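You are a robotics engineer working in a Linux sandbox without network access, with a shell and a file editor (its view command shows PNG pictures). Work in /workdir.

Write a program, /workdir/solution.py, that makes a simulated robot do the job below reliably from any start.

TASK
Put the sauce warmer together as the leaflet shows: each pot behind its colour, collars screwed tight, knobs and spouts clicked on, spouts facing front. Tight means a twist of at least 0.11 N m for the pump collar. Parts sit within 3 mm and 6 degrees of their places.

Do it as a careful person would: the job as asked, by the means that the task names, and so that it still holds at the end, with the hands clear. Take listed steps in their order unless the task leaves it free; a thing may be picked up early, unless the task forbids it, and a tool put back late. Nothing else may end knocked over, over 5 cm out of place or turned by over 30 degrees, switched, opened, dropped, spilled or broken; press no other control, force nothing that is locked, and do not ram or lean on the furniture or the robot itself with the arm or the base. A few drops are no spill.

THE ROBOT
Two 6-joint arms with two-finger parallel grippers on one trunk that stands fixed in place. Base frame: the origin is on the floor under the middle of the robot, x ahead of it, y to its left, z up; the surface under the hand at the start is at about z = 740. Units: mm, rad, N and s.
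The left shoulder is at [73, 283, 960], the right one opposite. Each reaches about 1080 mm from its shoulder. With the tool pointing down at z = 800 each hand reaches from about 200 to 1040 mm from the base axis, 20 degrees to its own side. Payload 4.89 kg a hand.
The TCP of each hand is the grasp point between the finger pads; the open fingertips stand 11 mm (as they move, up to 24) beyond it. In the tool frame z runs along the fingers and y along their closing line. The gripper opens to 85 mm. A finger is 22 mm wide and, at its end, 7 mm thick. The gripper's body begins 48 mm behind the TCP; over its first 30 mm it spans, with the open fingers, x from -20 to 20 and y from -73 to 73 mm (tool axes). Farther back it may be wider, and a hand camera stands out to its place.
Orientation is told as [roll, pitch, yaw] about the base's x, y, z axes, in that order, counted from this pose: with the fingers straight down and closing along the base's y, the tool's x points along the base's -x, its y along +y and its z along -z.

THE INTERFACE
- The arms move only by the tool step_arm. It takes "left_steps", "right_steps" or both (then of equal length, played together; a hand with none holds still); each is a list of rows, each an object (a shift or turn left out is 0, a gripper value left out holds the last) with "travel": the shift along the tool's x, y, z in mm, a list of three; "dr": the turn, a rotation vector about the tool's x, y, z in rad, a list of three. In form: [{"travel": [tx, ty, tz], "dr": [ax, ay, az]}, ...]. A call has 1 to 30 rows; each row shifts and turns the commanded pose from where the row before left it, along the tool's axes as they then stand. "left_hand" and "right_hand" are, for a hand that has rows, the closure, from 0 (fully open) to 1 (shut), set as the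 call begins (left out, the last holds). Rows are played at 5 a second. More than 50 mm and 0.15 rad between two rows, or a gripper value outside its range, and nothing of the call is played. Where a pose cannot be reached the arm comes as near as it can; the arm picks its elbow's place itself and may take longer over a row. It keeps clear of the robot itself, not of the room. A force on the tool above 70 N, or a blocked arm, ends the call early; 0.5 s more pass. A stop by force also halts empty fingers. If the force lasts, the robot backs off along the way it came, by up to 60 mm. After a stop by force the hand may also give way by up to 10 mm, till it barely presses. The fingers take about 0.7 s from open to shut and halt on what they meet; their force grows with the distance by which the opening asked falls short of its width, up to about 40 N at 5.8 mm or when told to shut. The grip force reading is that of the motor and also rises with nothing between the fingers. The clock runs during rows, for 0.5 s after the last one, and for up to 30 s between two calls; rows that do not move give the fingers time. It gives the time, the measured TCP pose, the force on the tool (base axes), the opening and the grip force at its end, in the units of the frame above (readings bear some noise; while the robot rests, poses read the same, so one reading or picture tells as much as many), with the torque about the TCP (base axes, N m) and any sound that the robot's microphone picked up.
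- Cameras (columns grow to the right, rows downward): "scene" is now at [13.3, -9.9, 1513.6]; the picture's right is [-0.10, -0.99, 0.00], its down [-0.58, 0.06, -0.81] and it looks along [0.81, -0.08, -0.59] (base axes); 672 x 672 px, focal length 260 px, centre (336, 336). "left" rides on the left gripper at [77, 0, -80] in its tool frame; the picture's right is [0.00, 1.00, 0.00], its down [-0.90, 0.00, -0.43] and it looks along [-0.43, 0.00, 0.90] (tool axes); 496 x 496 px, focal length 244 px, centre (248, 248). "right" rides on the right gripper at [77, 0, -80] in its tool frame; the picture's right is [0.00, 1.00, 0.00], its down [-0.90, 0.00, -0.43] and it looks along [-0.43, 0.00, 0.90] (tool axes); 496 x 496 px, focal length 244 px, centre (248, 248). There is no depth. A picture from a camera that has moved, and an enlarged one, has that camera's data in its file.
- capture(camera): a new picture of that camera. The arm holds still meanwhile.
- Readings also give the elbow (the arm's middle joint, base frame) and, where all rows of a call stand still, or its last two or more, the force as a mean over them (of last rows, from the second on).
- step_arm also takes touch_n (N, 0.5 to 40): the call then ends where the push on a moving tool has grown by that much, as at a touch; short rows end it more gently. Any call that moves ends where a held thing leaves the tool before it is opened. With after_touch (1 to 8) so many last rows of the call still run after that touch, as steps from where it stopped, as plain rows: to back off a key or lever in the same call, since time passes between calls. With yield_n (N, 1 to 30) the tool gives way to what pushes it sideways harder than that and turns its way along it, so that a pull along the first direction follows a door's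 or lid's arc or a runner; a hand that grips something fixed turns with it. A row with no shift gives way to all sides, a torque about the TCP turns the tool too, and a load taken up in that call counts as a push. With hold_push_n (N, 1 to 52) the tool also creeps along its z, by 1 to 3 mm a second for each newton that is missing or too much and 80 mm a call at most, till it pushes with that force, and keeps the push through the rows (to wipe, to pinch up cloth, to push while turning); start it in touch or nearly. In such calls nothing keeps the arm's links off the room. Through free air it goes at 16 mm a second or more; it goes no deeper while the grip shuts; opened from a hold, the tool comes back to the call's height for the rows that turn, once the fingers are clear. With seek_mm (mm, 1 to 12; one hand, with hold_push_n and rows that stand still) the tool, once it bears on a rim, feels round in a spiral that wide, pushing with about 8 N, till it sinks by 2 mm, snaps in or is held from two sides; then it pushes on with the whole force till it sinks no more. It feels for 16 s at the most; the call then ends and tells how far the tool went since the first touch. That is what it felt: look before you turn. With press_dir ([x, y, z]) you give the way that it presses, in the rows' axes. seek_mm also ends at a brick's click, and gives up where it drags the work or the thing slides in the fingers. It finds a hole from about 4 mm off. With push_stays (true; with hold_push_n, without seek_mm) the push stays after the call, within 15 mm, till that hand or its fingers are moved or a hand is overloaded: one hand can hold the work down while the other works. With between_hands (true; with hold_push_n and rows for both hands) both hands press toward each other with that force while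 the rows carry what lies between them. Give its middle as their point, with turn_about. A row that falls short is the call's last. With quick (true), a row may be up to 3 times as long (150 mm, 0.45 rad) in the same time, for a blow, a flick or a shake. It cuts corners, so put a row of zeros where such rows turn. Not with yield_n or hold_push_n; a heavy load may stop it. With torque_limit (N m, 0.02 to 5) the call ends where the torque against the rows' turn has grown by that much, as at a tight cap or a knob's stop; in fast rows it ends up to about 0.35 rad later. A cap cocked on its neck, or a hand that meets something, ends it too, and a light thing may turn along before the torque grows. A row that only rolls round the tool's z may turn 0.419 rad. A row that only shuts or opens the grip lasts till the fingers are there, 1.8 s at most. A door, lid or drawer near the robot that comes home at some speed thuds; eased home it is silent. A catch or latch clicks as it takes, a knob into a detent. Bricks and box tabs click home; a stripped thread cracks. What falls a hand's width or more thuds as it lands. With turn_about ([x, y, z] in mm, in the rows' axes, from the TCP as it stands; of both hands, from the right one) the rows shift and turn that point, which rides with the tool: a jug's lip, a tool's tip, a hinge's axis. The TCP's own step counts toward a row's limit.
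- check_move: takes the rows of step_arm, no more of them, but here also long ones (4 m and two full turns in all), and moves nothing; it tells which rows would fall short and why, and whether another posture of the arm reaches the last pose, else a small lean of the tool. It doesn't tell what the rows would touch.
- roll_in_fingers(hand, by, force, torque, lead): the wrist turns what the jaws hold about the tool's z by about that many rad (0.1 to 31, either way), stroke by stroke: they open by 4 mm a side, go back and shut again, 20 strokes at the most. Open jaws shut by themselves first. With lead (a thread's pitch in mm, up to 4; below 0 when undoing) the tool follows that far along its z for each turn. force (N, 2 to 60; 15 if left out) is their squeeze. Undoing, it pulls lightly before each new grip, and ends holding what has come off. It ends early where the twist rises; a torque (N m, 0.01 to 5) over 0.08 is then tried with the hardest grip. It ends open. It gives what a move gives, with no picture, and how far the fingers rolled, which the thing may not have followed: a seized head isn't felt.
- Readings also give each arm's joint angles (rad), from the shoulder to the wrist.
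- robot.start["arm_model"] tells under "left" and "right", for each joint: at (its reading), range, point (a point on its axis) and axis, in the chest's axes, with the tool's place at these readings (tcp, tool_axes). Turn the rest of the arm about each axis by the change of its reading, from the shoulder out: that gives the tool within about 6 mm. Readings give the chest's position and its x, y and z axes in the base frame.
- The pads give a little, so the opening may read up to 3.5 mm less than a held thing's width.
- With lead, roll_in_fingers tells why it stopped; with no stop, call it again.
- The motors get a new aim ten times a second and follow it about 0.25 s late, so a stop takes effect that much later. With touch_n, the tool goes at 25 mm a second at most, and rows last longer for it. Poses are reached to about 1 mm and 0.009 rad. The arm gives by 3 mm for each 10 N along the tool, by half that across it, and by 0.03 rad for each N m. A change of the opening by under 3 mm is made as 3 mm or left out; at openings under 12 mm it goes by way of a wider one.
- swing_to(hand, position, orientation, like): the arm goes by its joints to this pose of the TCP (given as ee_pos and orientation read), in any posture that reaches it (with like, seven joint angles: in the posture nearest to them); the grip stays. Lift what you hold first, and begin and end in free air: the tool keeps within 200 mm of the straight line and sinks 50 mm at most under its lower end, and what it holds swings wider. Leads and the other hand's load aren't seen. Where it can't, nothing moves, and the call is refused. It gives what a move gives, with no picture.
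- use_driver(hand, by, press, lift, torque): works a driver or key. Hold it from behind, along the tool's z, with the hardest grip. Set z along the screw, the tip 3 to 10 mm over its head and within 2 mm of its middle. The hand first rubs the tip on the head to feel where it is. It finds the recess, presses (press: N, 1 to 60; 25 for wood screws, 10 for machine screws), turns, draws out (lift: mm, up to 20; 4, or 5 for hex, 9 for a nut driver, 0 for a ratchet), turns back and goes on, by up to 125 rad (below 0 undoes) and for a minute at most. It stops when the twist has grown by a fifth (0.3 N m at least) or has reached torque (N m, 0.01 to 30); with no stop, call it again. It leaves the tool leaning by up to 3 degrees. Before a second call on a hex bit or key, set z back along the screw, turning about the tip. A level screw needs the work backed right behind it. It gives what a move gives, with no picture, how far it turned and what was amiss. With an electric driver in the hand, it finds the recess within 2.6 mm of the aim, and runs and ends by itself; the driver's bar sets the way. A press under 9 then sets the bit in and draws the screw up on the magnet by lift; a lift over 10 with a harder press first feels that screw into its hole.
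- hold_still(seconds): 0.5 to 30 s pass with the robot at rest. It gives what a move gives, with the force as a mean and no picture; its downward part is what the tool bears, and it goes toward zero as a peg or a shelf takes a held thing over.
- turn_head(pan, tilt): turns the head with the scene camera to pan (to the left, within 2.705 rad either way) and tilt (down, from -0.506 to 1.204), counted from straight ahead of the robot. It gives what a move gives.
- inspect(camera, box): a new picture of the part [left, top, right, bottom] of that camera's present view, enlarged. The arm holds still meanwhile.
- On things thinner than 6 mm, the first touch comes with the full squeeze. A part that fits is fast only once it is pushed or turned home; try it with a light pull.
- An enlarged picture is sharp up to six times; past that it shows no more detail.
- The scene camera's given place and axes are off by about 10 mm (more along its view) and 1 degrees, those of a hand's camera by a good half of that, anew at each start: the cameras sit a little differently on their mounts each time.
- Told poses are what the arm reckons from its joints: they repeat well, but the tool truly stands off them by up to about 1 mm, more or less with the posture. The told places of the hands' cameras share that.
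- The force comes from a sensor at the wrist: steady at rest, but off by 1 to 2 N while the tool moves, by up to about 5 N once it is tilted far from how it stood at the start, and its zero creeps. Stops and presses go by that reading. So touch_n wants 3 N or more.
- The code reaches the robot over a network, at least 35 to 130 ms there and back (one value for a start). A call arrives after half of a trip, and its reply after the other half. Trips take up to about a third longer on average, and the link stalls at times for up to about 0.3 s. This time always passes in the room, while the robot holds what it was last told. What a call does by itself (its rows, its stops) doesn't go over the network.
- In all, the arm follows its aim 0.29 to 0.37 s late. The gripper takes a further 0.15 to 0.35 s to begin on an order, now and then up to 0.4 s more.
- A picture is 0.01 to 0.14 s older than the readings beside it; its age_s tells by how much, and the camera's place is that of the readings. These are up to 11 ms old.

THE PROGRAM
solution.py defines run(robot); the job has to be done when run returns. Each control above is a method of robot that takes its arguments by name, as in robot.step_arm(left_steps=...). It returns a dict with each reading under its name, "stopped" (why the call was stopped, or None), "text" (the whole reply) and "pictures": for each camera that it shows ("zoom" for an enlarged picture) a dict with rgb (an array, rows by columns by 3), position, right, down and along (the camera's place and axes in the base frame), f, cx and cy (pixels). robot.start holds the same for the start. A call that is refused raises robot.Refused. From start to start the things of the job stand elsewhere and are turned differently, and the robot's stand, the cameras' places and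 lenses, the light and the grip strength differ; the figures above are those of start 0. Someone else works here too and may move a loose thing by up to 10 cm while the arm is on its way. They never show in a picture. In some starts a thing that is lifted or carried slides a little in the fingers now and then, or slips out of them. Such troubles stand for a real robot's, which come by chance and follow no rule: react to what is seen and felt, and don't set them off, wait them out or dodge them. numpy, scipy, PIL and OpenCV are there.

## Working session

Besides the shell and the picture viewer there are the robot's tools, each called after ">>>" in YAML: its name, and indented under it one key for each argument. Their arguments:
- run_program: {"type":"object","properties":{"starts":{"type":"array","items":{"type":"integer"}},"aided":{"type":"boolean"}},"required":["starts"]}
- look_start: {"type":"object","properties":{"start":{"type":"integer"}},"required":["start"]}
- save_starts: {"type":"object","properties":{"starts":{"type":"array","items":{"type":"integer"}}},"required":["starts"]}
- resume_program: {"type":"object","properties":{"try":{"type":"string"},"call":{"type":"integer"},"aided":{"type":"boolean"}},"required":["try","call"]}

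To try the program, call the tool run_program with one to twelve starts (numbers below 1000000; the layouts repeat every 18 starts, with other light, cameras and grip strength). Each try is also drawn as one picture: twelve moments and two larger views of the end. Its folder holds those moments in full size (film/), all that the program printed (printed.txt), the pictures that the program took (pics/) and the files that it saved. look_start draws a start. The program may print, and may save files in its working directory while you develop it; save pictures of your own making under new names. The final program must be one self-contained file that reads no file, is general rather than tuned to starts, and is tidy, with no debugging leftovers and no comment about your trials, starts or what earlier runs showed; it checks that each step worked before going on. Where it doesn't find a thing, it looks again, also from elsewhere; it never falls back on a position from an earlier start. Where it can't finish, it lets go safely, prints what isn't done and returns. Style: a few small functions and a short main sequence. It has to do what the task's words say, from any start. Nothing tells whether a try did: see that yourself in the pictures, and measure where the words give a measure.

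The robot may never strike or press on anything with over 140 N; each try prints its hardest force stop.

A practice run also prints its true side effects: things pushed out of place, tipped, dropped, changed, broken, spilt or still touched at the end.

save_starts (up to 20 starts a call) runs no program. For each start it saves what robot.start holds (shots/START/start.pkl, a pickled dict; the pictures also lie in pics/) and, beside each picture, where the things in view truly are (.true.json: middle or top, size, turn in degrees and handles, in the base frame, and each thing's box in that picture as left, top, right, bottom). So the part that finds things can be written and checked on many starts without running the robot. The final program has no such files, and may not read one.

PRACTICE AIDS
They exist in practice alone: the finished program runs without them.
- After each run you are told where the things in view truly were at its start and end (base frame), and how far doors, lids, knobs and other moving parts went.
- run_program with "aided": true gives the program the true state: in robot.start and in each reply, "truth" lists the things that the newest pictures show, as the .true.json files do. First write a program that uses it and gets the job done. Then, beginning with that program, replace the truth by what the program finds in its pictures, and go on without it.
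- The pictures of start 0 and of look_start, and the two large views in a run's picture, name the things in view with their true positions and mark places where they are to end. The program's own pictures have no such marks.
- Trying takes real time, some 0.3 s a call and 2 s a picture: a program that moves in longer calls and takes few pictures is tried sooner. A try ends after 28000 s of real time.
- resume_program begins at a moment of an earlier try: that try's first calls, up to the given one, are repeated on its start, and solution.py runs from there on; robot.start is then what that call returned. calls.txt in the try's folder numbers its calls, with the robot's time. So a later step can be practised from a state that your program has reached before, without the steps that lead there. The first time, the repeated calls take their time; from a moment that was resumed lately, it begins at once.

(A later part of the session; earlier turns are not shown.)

```bash
cd /workdir; cat src/f_survey.py; cat dev/debug.py
```

```text
# ---------------------------------------------------------------- the bench and what stands on it

@dataclass(eq=False)
class Well:
    name: str
    y: float
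    parts: dict


class Bench:
    def __init__(self, robot):
        self.arms = [Arm(robot, "left"), Arm(robot, "right")]
        self.head = Head(robot)
        self.housing, self.wells, self.things = None, [], []
        self.lost = []      # things as they were last known
        self.places = []    # well on the table: between and a little behind the things as they first stood

    @property
    def seated(self):
        return [part for well in self.wells for part in well.parts.values()]

    @property
    def carrier(self):
        return next((arm for arm in self.arms if arm.held), None)

    def loose(self, shape):
        taken = self.seated + [arm.held for arm in self.arms]
        return [thing for thing in self.things if thing.shape is shape and thing not in taken]

    def lacks(self, shape):
        return sum(thing.shape is shape for thing in self.things) < 2

    def gone(self, shape):
        return [thing for thing in self.lost if thing.shape is shape]

    def besides(self, part):
        return [thing for thing in self.things if thing is not part]

    def forget(self, thing):
        self.things.remove(thing)
        self.lost.append(thing)

    def travel(self, arm, goal):
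        self.park(but=arm)
        arm.go(*route(arm, goal, self.things))

    def park(self, but=None):
        for arm in self.arms:
            if arm is not but and apart(arm.pose, arm.home) > 20:
                arm.go(*route(arm, arm.home, self.things))

    def visit(self, point, distance, turn=0.0, aim=0.35):
        """Brings the camera of a free hand over the point, and gives that arm."""
        arms = sorted((arm for arm in self.arms if not arm.held), key=lambda arm: apart(arm.pose, frame(point)))
        poses = [(arm, vantage(arm, point, turn, tilt + abs(turn) / 3, distance, aim))
                 for tilt, arm in product((0, 0.15, 0.3, 0.45, 0.6), arms)]
        arm, pose = max(poses, key=lambda pair: min(pair[0].slack(pair[1]), 10))
        self.park(but=arm)
        arm.move(*route(arm, pose, self.things)[:-1])
        return arm

    def flank(self, arm):
        """Brings the other hand's camera to where it sees this arm's load from the side, and gives that arm."""
        other, hand = self.arms[arm.sign > 0], hand_shape(0, 60).cloud[::5]

        def merit(pose):
            gap = cdist(apply(pose, hand), apply(arm.pose, hand)).min()
            return min(0, other.slack(pose), gap - 60) + abs(np.sin(facing(pose) - facing(arm.pose)))

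        poses = [vantage(other, arm.held.middle, arm.sign * turn, tilt, 340)
                 for tilt, turn in product((0.55, 0.8), np.arange(-0.3, 1.4, 0.2))]
        for pose in sorted(poses, key=merit, reverse=True)[:6]:
            with suppress(Trouble):
                other.move(*route(other, pose, self.things))
                break
        return other

    def look(self, camera, *subjects, margin=8):
        """A picture of these things."""
        blockers = [thing for thing in self.things if (thing,) != subjects] + [arm.fingers for arm in self.arms]
        return camera.look(np.vstack([thing.cloud for thing in subjects]), blockers, margin)


def region(centre, half, height=110):
    return centre + np.array(list(product((-half, half), (-half, half), (0, height))))


def vantage(arm, point, turn, tilt, distance, aim=0.35):
    """The tool pose from which the hand's camera sees the point; a small aim keeps the fingers out of the picture."""
    pose = tool_pose(point, arm.heading(point) + turn, tilt + 0.35 - aim, 0)
    return shifted(pose, point - apply(pose, arm.mount[:3, 3] + distance * np.array([-np.sin(aim), 0, np.cos(aim)])))


def find_housing(bench):
    centre = np.array([840, 80, TABLE])
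    view = bench.head.look(region(centre, 420))
    sureness, pose = spot(view, HOUSING, centre, 300)[0]
    if sureness < SURE:
        raise Trouble("the housing is not to be seen")
    bench.housing = Thing(HOUSING, pose)
    bench.things = [bench.housing]
    bench.wells = [Well(name, y, {HOUSING: bench.housing}) for name, y in zip(("left", "right"), WELLS)]
    view.blockers = list(bench.things)
    bench.things += [Thing(LEAFLET, pose) for _, pose in spot(view, LEAFLET, pose[:3, 3] + (180, 0, 0), 120)[:1]]


def calibrate_hand(bench, arm):
    """Finds the camera's true mounting from several views of the housing, and makes both arms agree on its pose."""
    housing, views = bench.housing, []
    for turn, tilt in ((0, 0.3), (0.9, 0.35), (0, 0.8), (-0.9, 0.35)):
        poses = (vantage(arm, housing.place + 70 * UP, turn, tilt + more, 290) for more in (0, 0.15, 0.3))
        bench.travel(arm, max(poses, key=lambda pose: min(arm.slack(pose), 5)))
        views.append(arm.look(housing.cloud, [arm.fingers], margin=20))
    pose = spot(views[0], HOUSING, np.r_[housing.place[:2], TABLE], 60)[0][1]
    for reach in (14, 5, 2):
        quality, pose = fit(views, HOUSING, upright(*pose[:2, 3], TABLE, yaw_of(pose)), (9, 9, 1, 0, 0, 0.1), reach,
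                            mount_slack=(6, 6, 6, 0.012, 0.012, 0.012))
    if quality < 0.7:
        raise Trouble("the views of the housing do not agree")
    if arm is bench.arms[0]:
        housing.pose = upright(*pose[:2, 3], TABLE, yaw_of(pose))
    arm.mount, error = inv(arm.pose) @ views[-1].camera, housing.place - pose[:3, 3]
    arm.pose, arm.bias = shifted(arm.pose, error), arm.bias + error


def calibrate_head(bench):
    """Corrects the scene camera by the housing's known pose."""
    bench.park()
    housing = bench.housing
    view = bench.head.look(housing.cloud, margin=50)
    seen = spot(view, HOUSING, np.r_[housing.place[:2], TABLE], 60)[0][1]
    view.camera = shifted(view.camera, housing.place - seen[:3, 3])
    for reach in (6, 2):
        fit([view], HOUSING, housing.pose, np.zeros(6), reach, mount_slack=(15, 15, 15, 0.02, 0.02, 0.02))
    bench.head.camera = view.camera


def sightings(bench, centre, view, shape):
    """Where the view seems to show this shape standing: on the draining blocks or on the table."""
    seats = {PLUNGER: [(0, 0, 4)], SPOUT: [(0, y, 24) for y in PEGS]}.get(shape)
    if not seats:
        return spot(view, shape, centre, 170)
    blocks = [block for block in bench.loose(BLOCK) if np.abs(block.place - centre).max() < 170
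              and all(apart(block.pose, part.pose) > 60 for part in bench.loose(shape))]
    fits = [max((settle([view], shape, block.pose @ frame(seat), reach, loose=0) for seat in seats for reach in (3, 7)), key=first)
            for block in blocks]
    return [(0.6 * quality, pose) for quality, pose in fits]


def have_room(bench, things, avoided=()):
    """Those of the things, all of one shape, whose room is not taken up by others."""
    sunk = [BLOCK] * any(thing.shape in (PLUNGER, SPOUT) for thing in things)
    taken = Relief([other for other in (*bench.things, *avoided) if other.shape not in sunk], 0)
    return [thing for thing in things if np.mean(taken.headroom(thing.cloud) < -5) < 0.25]


def gather(bench, sights, shape):
    """Notes the standing things of this shape that the pictures show and that are not known yet."""
    least, hits = {POT: 0.5, COLLAR: 0.5, BLOCK: 0.5, KNOB: 0.6}.get(shape, SURE), []
    for centre, view in sights:
        view.blockers += [thing for thing in bench.things if thing not in view.blockers]
        hits += [hit for hit in sightings(bench, centre, view, shape) if first(hit) > least]
    for _, pose in distinct(hits, 15):
        if bench.lacks(shape):
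            bench.things += have_room(bench, [Thing(shape, pose)], bench.gone(shape))


def likely(bench, views, shape, centre, half):
    """Ways in which a part of this shape may lie near centre; first those that explain most of the pictures."""
    def levels(points):
        by_blocks = points[blocks.headroom(points) < 0]
        return np.vstack([points - np.outer(warmer.headroom(points), UP), *(by_blocks + z * UP for z in (6, 12, 18, 24))])

    warmer, blocks = Relief(bench.seated, 0), Relief(bench.loose(BLOCK), 30)
    hits = search(views, shape, np.r_[centre[:2], TABLE], half, shape.attitudes, levels)
    parts = have_room(bench, [Thing(shape, pose) for _, pose in hits[:600]])[:300]
    return sorted(parts, key=lambda part: -np.sum(shown(views, part, 2) - 0.25))


def see_around(bench, guess):
    """Looks closely from two sides, and notes the part if it lies in any way near the guess."""
    shape, fits = guess.shape, []
    views = [bench.look(bench.visit(guess.middle, 230, turn), guess, margin=30) for turn in (-0.9, 0, 0.9)]
    for part in likely(bench, views, shape, guess.middle, 22)[:20]:
        quality, part.pose = settle(views, shape, part.pose, 5, loose=20)
        bits = shown(views, part, 1)
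        fits.append((quality * np.sum(bits - 0.25), quality and quality * bits.mean(), part))
    _, sureness, part = max(fits, key=first, default=(0, 0, guess))
    if shape is SPRING and part.pose[:3, 2] @ (-0.3, 0, 1) < 0:    # either end will do as its top
        part.pose = part.pose @ frame((0, 0, 70), (np.pi, 0, 0))
    if lean_of(part.pose) < 0.04:
        part.pose = upright(*part.place, yaw_of(part.pose))
    if sureness > 0.28:
        bench.things.append(part)


def look_over(bench, centre, turn=0.0):
    arm = bench.visit(centre, 320, turn, aim=0.1)
    return arm.look(region(centre, 150, 50), [*bench.things, arm.fingers], margin=0)


def hunt(bench, shape, centre):
    """Notes a part of this shape that lies in any way around centre."""
    found = likely(bench, [look_over(bench, centre, turn) for turn in (0.8, -0.8)], shape, centre, 150)
    for _ in range(3):
        if found and bench.lacks(shape):
            see_around(bench, found[0])
            found = [part for part in found if np.linalg.norm(part.middle - found[0].middle) > 25]


def take_stock(bench):
    """Looks, from ever new places, until two of each part are known."""
    missing = list(filter(bench.lacks, (POT, BODY, BLOCK, COLLAR, KNOB, PLUNGER, SPOUT, SPRING)))
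    tiles = [np.array([x, y, TABLE]) for x in (700, 980) for y in (-340, -40, 260, 560)]
    sights = [(centre, bench.head.look(region(centre, 165), margin=0)) for centre in tiles if missing]
    for shape in missing:
        if not (shape in (COLLAR, KNOB) and bench.gone(shape)):    # these may have turned over
            gather(bench, sights, shape)
    for shape in filter(bench.lacks, STEPS):
        near = np.r_[(bench.gone(shape) or [bench.housing])[-1].middle[:2], TABLE]
        around = [bench.housing.place + (x, y, 0) for x in (110, -130) for y in (0, 220, -220, 440, -440)]
        for centre in sorted([near, *tiles] if bench.gone(shape) else around, key=lambda spot: np.linalg.norm(spot - near)):
            with suppress(Trouble):
                if bench.lacks(shape) and bench.gone(shape):
                    hunt(bench, shape, centre)
                elif bench.lacks(shape):
                    gather(bench, [(centre, look_over(bench, centre))], shape)


def refit(views, thing):
    """Brings a resting thing's pose up to date and tells whether the pictures show it there."""
    for view in views:
        view.blockers = [other for other in view.blockers if other is not thing]
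    fits = [settle(views, thing.shape, thing.pose, reach) for reach in (2, 5)]
    if max(map(first, fits)) < 0.8:
        guesses = distinct(search(views[:1], thing.shape, thing.place, 12, [attitude(thing.pose)]), 15)[:2]
        fits += [settle(views, thing.shape, guess) for _, guess in guesses]
    quality, pose = max(fits, key=lambda hit: first(hit) - 0.015 * apart(hit[1], thing.pose))
    for view in views:
        view.blockers.append(thing)
    if quality > GOOD:
        thing.pose = pose
    return quality > GOOD


def review(bench):
    """Follows the housing if it has moved, and forgets the loose things that are not seen in their places."""
    bench.park()
    housing, was = bench.housing, bench.housing.pose
    view = bench.head.look(region(housing.place, 230), bench.seated)
    if not refit([view], housing):
        housing.pose = spot(view, HOUSING, np.r_[housing.place[:2], TABLE], 120)[0][1]
    for part in set(bench.seated) - {housing}:
        part.pose = housing.pose @ inv(was) @ part.pose
    for thing in [thing for shape in (BLOCK, *STEPS) for thing in bench.loose(shape)]:
        if not refit([bench.head.look(thing.cloud, bench.things, 20)], thing):
            bench.forget(thing)
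    take_stock(bench)


def survey(bench):
    bench.park()
    find_housing(bench)
    for arm in bench.arms:
        calibrate_hand(bench, arm)
    calibrate_head(bench)
    take_stock(bench)
    middles = [thing.middle[:2] + (25, 0) for thing in bench.things if thing.shape is not LEAFLET]
    bench.places = [upright(*(a + b) / 2) for a, b in combinations_with_replacement(middles, 2)]


# ================================================================ development wrapper (not part of the final program)
import time, pickle, traceback, os, re, sys
np.set_printoptions(precision=2, suppress=True, linewidth=200)
DBG = dict(n=0, t=0, truth=[], views=0, calls=0, bench=None)
def log(*a):
    with open('log.txt', 'a') as f: print(f"[{DBG['calls']}|{DBG['t']:.0f}]", *a, file=f)
def pz(p): return f"({p[0,3]:.1f},{p[1,3]:.1f},{p[2,3]:.1f} y{np.degrees(yaw_of(p)):.1f} l{np.degrees(lean_of(p)):.1f})"
KEYS = {'housing': 'housing', 'pot': ' pot', 'pump body': 'body', 'spring': 'spring', 'plunger': 'plunger', 'collar': 'collar', 'spout': 'spout', 'knob': 'knob'}
def truth_of(shape, pose):
    ts = [t for t in DBG['truth'] if KEYS.get(shape.name, '?') in t['name']]
    if not ts: return ''
    c = apply(pose, (-25.5 if shape is SPOUT else 0, 0, shape.cloud[:, 2].max() / 2)); pose = frame((0, 0, c[2]))
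    t = min(ts, key=lambda t: np.linalg.norm(c[:2] - t['centre'][:2]))
    return f" | T d({c[0]-t['centre'][0]:.1f},{c[1]-t['centre'][1]:.1f},{pose[2,3]-t['centre'][2]:.1f}) y{(t['yaw']+270)%360-180:.0f} l{t['tilt']}"
class Spy:
    def __init__(s, robot): s.robot = robot; s.start = robot.start; s.Refused = robot.Refused
    def __getattr__(s, name):
        def call(**kw):
            r = getattr(s.robot, name)(**kw); DBG['calls'] += 1; DBG['t'] = r.get('time_s', DBG['t'])
            if r.get('truth'): DBG['truth'] = r['truth']
            if DBG['t'] > DBG.get('cap', 2400): raise SystemExit('time cap')
            if name == 'step_arm':
                side = 'left' if 'left_steps' in kw else 'right'
                extra = [l[:260] for l in r['text'].split('\n') if not l.startswith(('left_', 'right_', 'chest', 'time_s', 'head pan', 'left joints', 'right joints', 'stops so far: 0'))]
                extra = '; '.join(extra).split('; the commanded')[0].replace('the force on the tool changed by as much as was asked', 'TOUCH')
                opts = {k: (round(v, 2) if isinstance(v, float) else v) for k, v in kw.items() if not k.endswith('_steps') and not isinstance(v, list)}
                log('   .', side[0], len(kw[side + '_steps']), *(f'{k.split("_")[-1 if "hand" in k else 0]}={v}' for k, v in opts.items()), r[side + '_ee_pos'], 'F', r[side + '_contact_force'], 'M', r[side + '_moment'][2], 'w', r[side + '_opening'], extra)
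            return r
        return call
def keep(views, shape, guess, pose, tag):
    DBG['views'] += 1
    d = dict(tag=tag, shape=shape.name, guess=guess, pose=pose, views=[dict(png=cv2.imencode('.png', v.rgb.astype('u1'))[1], f=v.f, centre=v.centre, camera=v.camera, focus=v.focus,
        blockers=[(b.shape.name, b.shape.boxes if b.shape.name == 'hand' else None, b.pose) for b in v.blockers]) for v in views])
    os.makedirs('v', exist_ok=True); pickle.dump(d, open(f"v/{DBG['views']:03d}.pkl", 'wb')); return DBG['views']
_fit = fit
def fit(views, shape, guess, slack, reach=3.0, mount_slack=None):
    q, pose = _fit(views, shape, guess, slack, reach, mount_slack)
    DBG.setdefault('fits', []).append((q, [copy.copy(v) for v in views], guess, pose))
    for v in DBG['fits'][-1][1]: v.blockers = list(v.blockers)
    DBG['fits'] = DBG['fits'][-60:]
    if mount_slack is not None and reach == 2: log('calib', keep(views, shape, guess, pose, 'calib'), pz(pose), f'q{q:.2f}', truth_of(shape, pose))
    return q, pose
import copy
def traced(name, thing_of):
    inner = globals()[name]
    def outer(*a, **k):
        DBG['fits'] = []; thing = thing_of(*a); before = thing.pose.copy()
        r = None
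        try: r = inner(*a, **k); return r
        finally:
            if DBG['fits']:
                q, views, guess, pose = max(DBG['fits'], key=lambda f: f[0])
                if name == 'fit_held' and r: q, pose = r
                if name == 'refit' and r: pose = thing.pose
                if name == 'see_around': q, views, guess, pose = max(DBG['fits'], key=lambda f: f[0] * np.sum(shown(f[1], Thing(thing.shape, f[3]), 1) - 0.25)); log('  sure %.2f' % (q * shown(views, Thing(thing.shape, pose), 1).mean()), 'lacks' if a[0].lacks(thing.shape) else 'noted')
                log(' ', name.replace('fit_held', 'see_held' + '2' * (len(views) > 1)), thing.shape.name, keep(views, thing.shape, before, pose, name), pz(pose), 'moved', pose[:3, 3] - before[:3, 3], f'q{q:.2f}', truth_of(thing.shape, pose))
    globals()[name] = outer
traced('see_around', lambda bench, guess: guess); traced('refit', lambda views, thing, *a: thing); traced('fit_held', lambda views, arm, *a: arm.held)
def announced(name, text):
    inner = globals()[name]
    def outer(*a, **k):
        log('>', name, text(*a, **k))
        try: return inner(*a, **k)
        except Trouble as t:
            if not hasattr(t, 'seen'): log('!!! TROUBLE', t); t.seen = 1
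            raise
    globals()[name] = outer
def _install(b, step, well):
    if DBG.get('last') != (step.shape, well.name): DBG['last'] = (step.shape, well.name); save_state(b, step, well)
    return f'{step.shape.name} {well.name}'
def save_state(b, step, well):
    pickle.dump(dict(things=[(t.shape.name, t.pose, t.clicked, [w.name for w in b.wells if t in w.parts.values()]) for t in b.things], mounts=[a.mount for a in b.arms], biases=[a.bias for a in b.arms], places=b.places, head=b.head.camera,
        calls=DBG['calls'], step=step.shape.name, well=well.name), open(f"state_{DBG['calls']}.pkl", 'wb'))
announced('install', _install)
for _n in ('survey', 'review', 'back_off', 'press_knob', 'hunt', 'set_down', 'see_nipple', 'take_stock'): announced(_n, lambda *a, **k: '')
def dump_truth(tag):
    for t in DBG['truth']: log('   TRUTH', tag, t['name'], t['centre'], t['foot_top_z'], 'y', t['yaw'], 'l', t['tilt'])
_review = review
def review(bench):
    DBG['reviews'] = DBG.get('reviews', 0) + 1
    if DBG['reviews'] > DBG.get('most', 7): raise SystemError('enough')
    bench.park(); r = bench.head.robot.capture(camera='scene'); dump_truth('review'); _review(bench)
_orient = orient
def orient(view, pose):
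    r = _orient(view, pose); _, _, g, w = match_edges(view, OUTLET, r, 1.0); log('  orient', pz(r), f'turned {np.degrees(wrap(yaw_of(r)-yaw_of(pose))):.0f} support {np.sum(np.sqrt(w) * np.exp(-g ** 2)):.0f} of {len(g)}'); return r
announced('pick_up', lambda b, p: f'{p.arm.name} cost {p.cost:.1f} tilt {np.arccos(min(1,-p.grasp[2,2])):.2f} world {np.arcsin(-(p.part.pose@p.grasp)[2,0]):.2f} w{p.step.width:.0f} at {apply(p.grasp,(0,0,24)).round()} yaw {facing(p.part.pose@p.grasp):.2f} spin {p.spin if p.spin is None else round(p.spin, 2)} {pz(p.part.pose)}')
announced('stroke', lambda b, w, s, low, by, *a, **k: f'{s.name} by {by:.2f} {k.get("limit","")}')
_gather = gather
def gather(bench, sights, shape):
    before = list(bench.things); DBG['sure'] = []
    if DBG.get('sights') is not sights: DBG['sights'] = sights; log('sights', [keep([v], shape, upright(*c), upright(*c), 'sight') for c, v in sights])
    _gather(bench, sights, shape)
    log('gather', shape.name, *(pz(t.pose) for t in bench.things if t not in before), [round(float(s), 2) for s, _ in distinct(DBG['sure'], 20)[:4]])
_likely = likely
def likely(bench, views, shape, centre, half):
    t0 = time.time(); r = _likely(bench, views, shape, centre, half)
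    if half > 100: log('  likely', shape.name, keep(views, shape, upright(*centre), r[0].pose if r else upright(*centre), 'fallen'), centre[:2].round(), f'{time.time()-t0:.0f}s', *(pz(p.pose) for p in r[:1]), truth_of(shape, r[0].pose) if r else '')
    return r
_sightings = sightings
def sightings(*a):
    r = _sightings(*a); DBG['sure'] += r; return r
_Bench = Bench
def Bench(robot):
    DBG['bench'] = _Bench(robot); return DBG['bench']
_run = run
def run(robot):
    try: _run(Spy(robot))
    except BaseException: log('!!! CRASH', traceback.format_exc()); raise
    r = DBG['bench'].head.robot.capture(camera='scene'); dump_truth('end'); log('END')
_unlikeness = unlikeness
def unlikeness(bench, pot, well):
    r = _unlikeness(bench, pot, well); log('unlikeness', pz(pot.pose), well.name, round(float(r), 2)); return r
```

```bash
cd /workdir; cat src/g_work.py
```

```text
# ---------------------------------------------------------------- fetching the parts

def confirm(bench, view, part):
    """Brings the part's pose up to date; a loose one that the picture does not show is forgotten."""
    if not refit([view], part):
        if part not in bench.seated:
            bench.forget(part)
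        raise Trouble(f"the {part.shape.name} is not where it was")


def see_nipple(bench, body):
    """Finds out which way the pump body is turned."""
    view = bench.look(bench.visit(body.middle + 30 * UP, 200), body)
    confirm(bench, view, body)
    body.pose = orient(view, body.pose)
    confirm(bench, view, body)


def fit_held(views, arm):
    """The quality and pose of the best fit to the held part, which may have slid or swung between the pads."""
    fits = []
    for slide, swing in product((0, 4, 8, 13), (0, 0.12, -0.12, 0.25, -0.25)):
        if len(views) > 1 or not fits:
            guess = raised(arm.pose @ frame((-15 * swing, 0, 0), (0, swing, 0)) @ arm.hold, -slide)
            fits.append(fit(views, arm.held.shape, guess, (2, 2, 3, 0.04, 0.04, 0.08), 2.5))
    return max(fits, key=lambda hit: first(hit) - 0.004 * np.linalg.norm(hit[1][:3, 3] - arm.held.place))


def see_held(bench, arm, doubt=False):
    """Measures how the part lies in the fingers; in doubt the other hand looks too. Gives the cameras used."""
    part, cameras = arm.held, [arm]
    views = [bench.look(arm, part, margin=12)]
    quality, pose = fit_held(views, arm)
    if doubt or quality < 0.75 or apart(pose, part.pose) > 2:
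        cameras.append(bench.flank(arm))
        quality, pose = fit_held(views + [bench.look(cameras[1], part, margin=15)], arm)
    if quality < 0.8 * GOOD:
        raise Trouble(f"the {part.shape.name} is not as it should be in the fingers")
    part.pose = pose
    arm.take(part)
    return cameras


def pick_up(bench, plan):
    arm, part = plan.arm, plan.part
    fingertips = apply(part.pose @ plan.grasp, [(x, 0, fingertip(plan.step.width)) for x in (-11, 11)])
    clear = (part.cloud @ plan.way).max() - (fingertips @ plan.way).min() + 14
    arm.grip(plan.step.gape)
    bench.travel(arm, raised(shifted(part.pose @ plan.grasp, clear * plan.way), 60))
    for _ in range(2):
        confirm(bench, bench.look(arm, part, margin=20), part)
        arm.go(shifted(part.pose @ plan.grasp, clear * plan.way), stride=25)
    if arm.feel(part.pose @ plan.grasp) and arm.pose[2, 3] > (part.pose @ plan.grasp)[2, 3] + 2.5:
        bench.forget(part)
        raise Trouble(f"the fingers met something beside the {part.shape.name}")
    arm.plan = plan
    arm.take(part)
    arm.grip(0)
    arm.check_grip()
    arm.go(raised(arm.pose, 30), stride=12)


def rests(bench, part):
    """Free poses for a part, each with its drawback: standing (a spout in a block's hole), or else on its side."""
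    def distance(pose):
        return max(apart(pose, frame(arm.shoulder)) for arm in bench.arms)

    others = bench.besides(part)
    relief = Relief(others, int(np.abs(part.shape.cloud[:, :2]).max()) + 25)
    free = [(-distance(place), place) for place in bench.places if relief.headroom(place[None, :3, 3]) > -1]
    stands = [place @ frame(turn=yaw * UP) for _, place in distinct(free, 60)[:8] for yaw in ANY[::2]]
    empty = [block for block in bench.loose(BLOCK) if sum(apart(block.pose, other.pose) < 20 for other in others) == 1]
    holes = [(z / 8, block.pose @ upright(0, 0, z, yaw))
             for block, z, yaw in product(empty, (9, 19, 23, 27, 31), ANY) if abs(np.sin(yaw)) < 0.8]
    poses = holes if part.shape is SPOUT else [(0, pose) for pose in stands]
    lean, toward = lean_of(part.pose), np.arctan2(part.pose[1, 2], part.pose[0, 2])
    for yaw in toward + np.array(ANY[::3 if lean > 2.95 else 24]):
        tipped = part.shape.lying(frame(turn=(np.pi / 2 - lean) * np.array([-np.sin(yaw), np.cos(yaw), 0])) @ part.pose)
        poses += [(np.random.uniform(6, 7) + 4 * abs(pose[0, 2]), pose) for pose in (stand @ tipped for stand in stands)]
    return [(drawback + max(0, distance(pose) - 880) / 50, pose) for drawback, pose in poses]


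def set_down(bench, arm):
    """Leaves the held part in a free place, and looks how it has come to rest."""
    part, plan = arm.held, replace(arm.plan, grasp=inv(arm.hold))
    rest = plan_rest(plan, Room(bench.besides(part), ()), rests(bench, part))[1]
    if rest is None:
        raise Trouble(f"there is no place for the {part.shape.name}")
    bench.travel(arm, arm.carrying(raised(rest, 40)))
    with suppress(Trouble):
        see_held(bench, arm)
    holders = [block for block in bench.loose(BLOCK) if apart(block.pose, rest) < 1]
    for block in holders:
        refit([bench.look(arm, block)], block)
        rest[:2, 3] = block.place[:2]
    arm.go(arm.carrying(raised(rest, 12)), stride=12)
    arm.feel(arm.carrying(raised(rest, -3)), 3)
    arm.release(plan.step.gape)
    arm.go(raised(arm.pose, 50) if plan.step is STEPS[part.shape] else arm.pose @ frame((0, 0, -45)), stride=15)
    part.pose = raised(rest, TABLE + 4 - rest[2, 3]) if holders else rest
    bench.forget(part)
    see_around(bench, part)


def entry(well, step):
    """The pose of the part as it first meets the one that takes it."""
    mouth = np.add(step.mouth, (0, well.y * (step.into is HOUSING), 0))
    return upright(*apply(well.parts[step.into].pose, mouth), yaw_of(well.parts[HOUSING].pose))


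def unlikeness(bench, pot, well):
    """How far the pot's colour is from that of the well's label."""
    label = apply(bench.housing.pose, [(-69, well.y + y, z) for y in (-30, 0, 30) for z in (35, 57)])
    rim = apply(pot.pose, circle(43, 100))
    view = bench.head.look(np.vstack([label, rim]))
    return np.square(colour_at(view, label) - colour_at(view, rim)).sum()


def choose(bench, step, well):
    """Plans which loose part goes into this well, leaving a fitting one for the other."""
    wells = [well] + [other for other in bench.wells if other is not well and step.shape not in other.parts]
    if len(bench.loose(step.shape)) < (len(wells) if step.shape is POT else 1):
        raise Trouble(f"a {step.shape.name} is nowhere to be seen")

    def transfer(part, into):
        goal = raised(entry(into, step), -step.depth)
        return plan_transfer(bench.arms, bench.things, part, goal, into.parts.values())

    def cost(plans):
        if step.shape is POT and len(wells) > 1:
            bench.park()
            return sum(unlikeness(bench, plan.part, into) for plan, into in zip(plans, wells))
        return sum(min(plan.cost, 100) for plan in plans)

    return min((list(map(transfer, parts, wells)) for parts in permutations(bench.loose(step.shape))), key=cost)[0]


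def fetch(bench, step, well):
    """Takes a part for this well; one that cannot be brought there as it lies is first set down elsewhere."""
    for _ in range(4):
        plan = choose(bench, step, well)
        if step.shape is BODY and lean_of(plan.part.pose) < 0.6:
            see_nipple(bench, plan.part)
            plan = choose(bench, step, well)
        if np.isfinite(plan.cost):
            return pick_up(bench, plan)
        plan = plan_rescue(bench.arms, Room(bench.besides(plan.part), ()), plan.part, rests(bench, plan.part))
        pick_up(bench, plan)
        set_down(bench, plan.arm)
    raise Trouble(f"no hand can bring the {step.shape.name} to its place")


# ---------------------------------------------------------------- fitting the parts

def see_pump(bench, cameras, well, *shapes):
    """Brings these parts of the well up to date."""
    parts = [well.parts[shape] for shape in shapes]
    views = [bench.look(camera, *parts) for camera in cameras + [bench.head] * (HOUSING in shapes)]
    for part in parts:
        if not refit(views, part):
            raise Trouble(f"the {well.name} {part.shape.name} is not where it should be")


def line_up(bench, arm, well, doubt):
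    """Holds the part over its place, and gives the pose in which it meets it."""
    step, spin = arm.plan.step, frame(turn=arm.plan.spin * UP)
    aside = frame((0, 18 * arm.sign * (step.shape is SPOUT), HOVER))    # the spout would hide the nipple
    bench.travel(arm, arm.carrying(entry(well, step) @ aside @ spin))
    cameras = see_held(bench, arm, doubt)
    see_pump(bench, cameras, well, *{PLUNGER: (BODY, PLUNGER)}.get(step.into, (step.into,)))
    return entry(well, step) @ spin


def lower(arm, start, end):
    """Brings the held part down from start to end, and tells whether it got there."""
    part, step = arm.held, arm.plan.step
    arm.go(arm.carrying(raised(start, 12)), stride=12)
    arm.go(arm.carrying(raised(start, 5)), stride=12)
    arm.heard = ""
    arm.feel(arm.carrying(raised(end, -2 * bool(step.push))))
    arm.check_grip()
    if start[2, 3] - part.place[2] < 4 and step.shape in (SPOUT, KNOB):
        arm.seek()
        arm.check_grip()
    if start[2, 3] - part.place[2] > 4 and step.push:
        arm.press(step.push, part.place[2] - end[2, 3])
    part.clicked = "snap" in arm.heard
    return part.clicked or (step.shape is not SPOUT and part.place[2] - end[2, 3] < 2.5)


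def put_in(bench, arm, well):
    """Puts the held part in its place. A miss is tried again nearer and farther, which a picture shows least well."""
    part, step = arm.held, arm.plan.step
    for misses, offset in enumerate((0, 0, -2, 2)):
        start = line_up(bench, arm, well, doubt=misses > 0)
        start = shifted(start, offset * unit((start - arm.camera)[:3, 3] * (1, 1, 0)))
        end = raised(start, -step.depth)
        if step.shape is COLLAR:
            end[:2, 3] += (well.parts[BODY].place - entry(well, step)[:3, 3])[:2]
        if lower(arm, start, end):
            break
        arm.go(arm.carrying(raised(start, HOVER)), stride=10)
    else:
        raise Trouble(f"the {step.shape.name} does not go in")
    arm.release(step.gape)
    part.pose = raised(end, -step.sinks * (step.shape is SPRING))
    well.parts[step.shape] = part
    arm.go(raised(arm.pose, 60), stride=20)
    if step.shape is not SPRING:
        see_pump(bench, [arm], well, step.shape)


def press_knob(bench, well):
    """Presses the knob home with the shut fingers."""
    knob, room = well.parts[KNOB], Room(bench.things, well.parts.values())
    poses = [(arm, tool_pose(knob.place + 45 * UP, arm.heading(knob.place), tilt, 0) @ frame((-min(9, 60 * tilt), 0, 0)))
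             for arm, tilt in product(bench.arms, TILTS)]
    arm, pose = min(poses, key=lambda pair: room.cost(*pair, hand_shape(0, 1), 40))
    arm.grip(0)
    bench.travel(arm, pose)
    arm.heard = ""
    arm.press(32, 22)
    knob.clicked = "snap" in arm.heard
    arm.go(raised(arm.pose, 50), stride=15)
    if not knob.clicked:
        raise Trouble("the knob does not click")


def stroke(bench, well, shape, low, by, pace=0.14, push=0, limit=0.3):
    """Turns a seated part by up to this angle, and gives the twist that the hand met."""
    part, step, body = well.parts[shape], STEPS[shape], well.parts[BODY]
    part.pose = upright(*part.place, yaw_of(part.pose))
    arm, grasp, angle = plan_stroke(bench.arms, bench.things, well.parts.values(), part, low + body.place[2] - part.place[2], by)
    arm.grip(step.gape)
    bench.travel(arm, raised(part.pose @ grasp, 45))
    see_pump(bench, [arm], well, *{BODY, shape})
    if arm.feel(upright(*part.place, yaw_of(part.pose)) @ grasp):
        raise Trouble(f"the fingers met something beside the {shape.name}")
    arm.grip(0)
    if abs(arm.opening - step.width) > 3:
        raise Trouble(f"the fingers do not hold the {shape.name}")
    up, before, options = arm.pose[2, :3], facing(arm.pose), {}
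    if push:
        options = {"hold_push_n": push, "press_dir": (-up).tolist()}
        arm.play([{}] * 3, **options)
    count, rest = int(np.ceil(abs(angle) / pace)), arm.twist
    pivot = apply(inv(arm.pose), np.r_[part.place[:2], arm.pose[2, 3]])
    stopped = arm.play([{"dr": (up * angle / count).tolist()}] * count, turn_about=pivot.tolist(), torque_limit=limit, **options)
    angle, twist = facing(arm.pose) - before, limit if stopped else abs(arm.twist - rest)
    arm.release(step.gape)
    if push:
        part.pose[2, 3] = max(part.place[2] + angle / np.pi, body.place[2] + 110)
    else:
        body.pose = spun(body.pose, body.place, angle)
    arm.go(raised(arm.pose, 50), stride=20)
    return twist


def face_front(bench, well, shape, low):
    """Turns the pump, held by this part, until its nipple faces the front."""
    for _ in range(8):
        see_nipple(bench, well.parts[BODY])
        off = wrap(yaw_of(bench.housing.pose) - yaw_of(well.parts[BODY].pose))
        if abs(off) < 0.03:
            return
        stroke(bench, well, shape, low, off)
    raise Trouble("the pump does not turn to the front")


def tighten(bench, well):
    """Runs the collar down, then turns it tight while the push keeps the pump from turning along."""
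    for _ in range(18):
        if (stroke(bench, well, COLLAR, 117, -5, push=8, limit=0.085) >= 0.085
                and stroke(bench, well, COLLAR, 112, -0.6, 0.03, push=17, limit=0.23) > 0.16):
            return
    raise Trouble("the collar does not get tight")


def install(bench, step, well):
    if step.shape not in well.parts:
        if not bench.carrier:
            fetch(bench, step, well)
        put_in(bench, bench.carrier, well)
    if step.shape is BODY:
        face_front(bench, well, BODY, 101.5)
    if step.shape is COLLAR:
        tighten(bench, well)
        face_front(bench, well, COLLAR, 112)
    if step.shape is KNOB and not well.parts[KNOB].clicked:
        press_knob(bench, well)


# ---------------------------------------------------------------- the job

def back_off(bench):
    """Takes the hands off the work."""
    for arm in bench.arms:
        try:
            arm.check_grip()
        except Trouble:
            bench.forget(arm.held)
            arm.held = None
        if apart(arm.pose, arm.home) > 20:
            if not arm.held:
                arm.release(max(arm.opening, min(arm.opening + 16, 54)))
            arm.move(raised(arm.pose, 40), stride=12)


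def persist(bench, action, *details):
    """Does the action. After a trouble it looks at everything again, every other time with a new grip, and starts anew."""
    for tries in range(8):
        try:
            if tries:
                back_off(bench)
            if tries and action is not survey:
                review(bench)
            if bench.carrier and (tries % 2 == 0 or bench.carrier.plan.spin is None):
                set_down(bench, bench.carrier)
            return action(bench, *details)
        except Trouble as trouble:
            print(f"{trouble}.")
    raise Trouble("it has been tried often enough")


def run(robot):
    bench = Bench(robot)
    try:
        persist(bench, survey)
        for step, well in product(STEPS.values(), bench.wells):
            persist(bench, install, step, well)
    except Trouble as trouble:
        print(f"Not done: {trouble}.")
        with suppress(Trouble):
            back_off(bench)
            if bench.carrier:
                set_down(bench, bench.carrier)
    bench.park()
```

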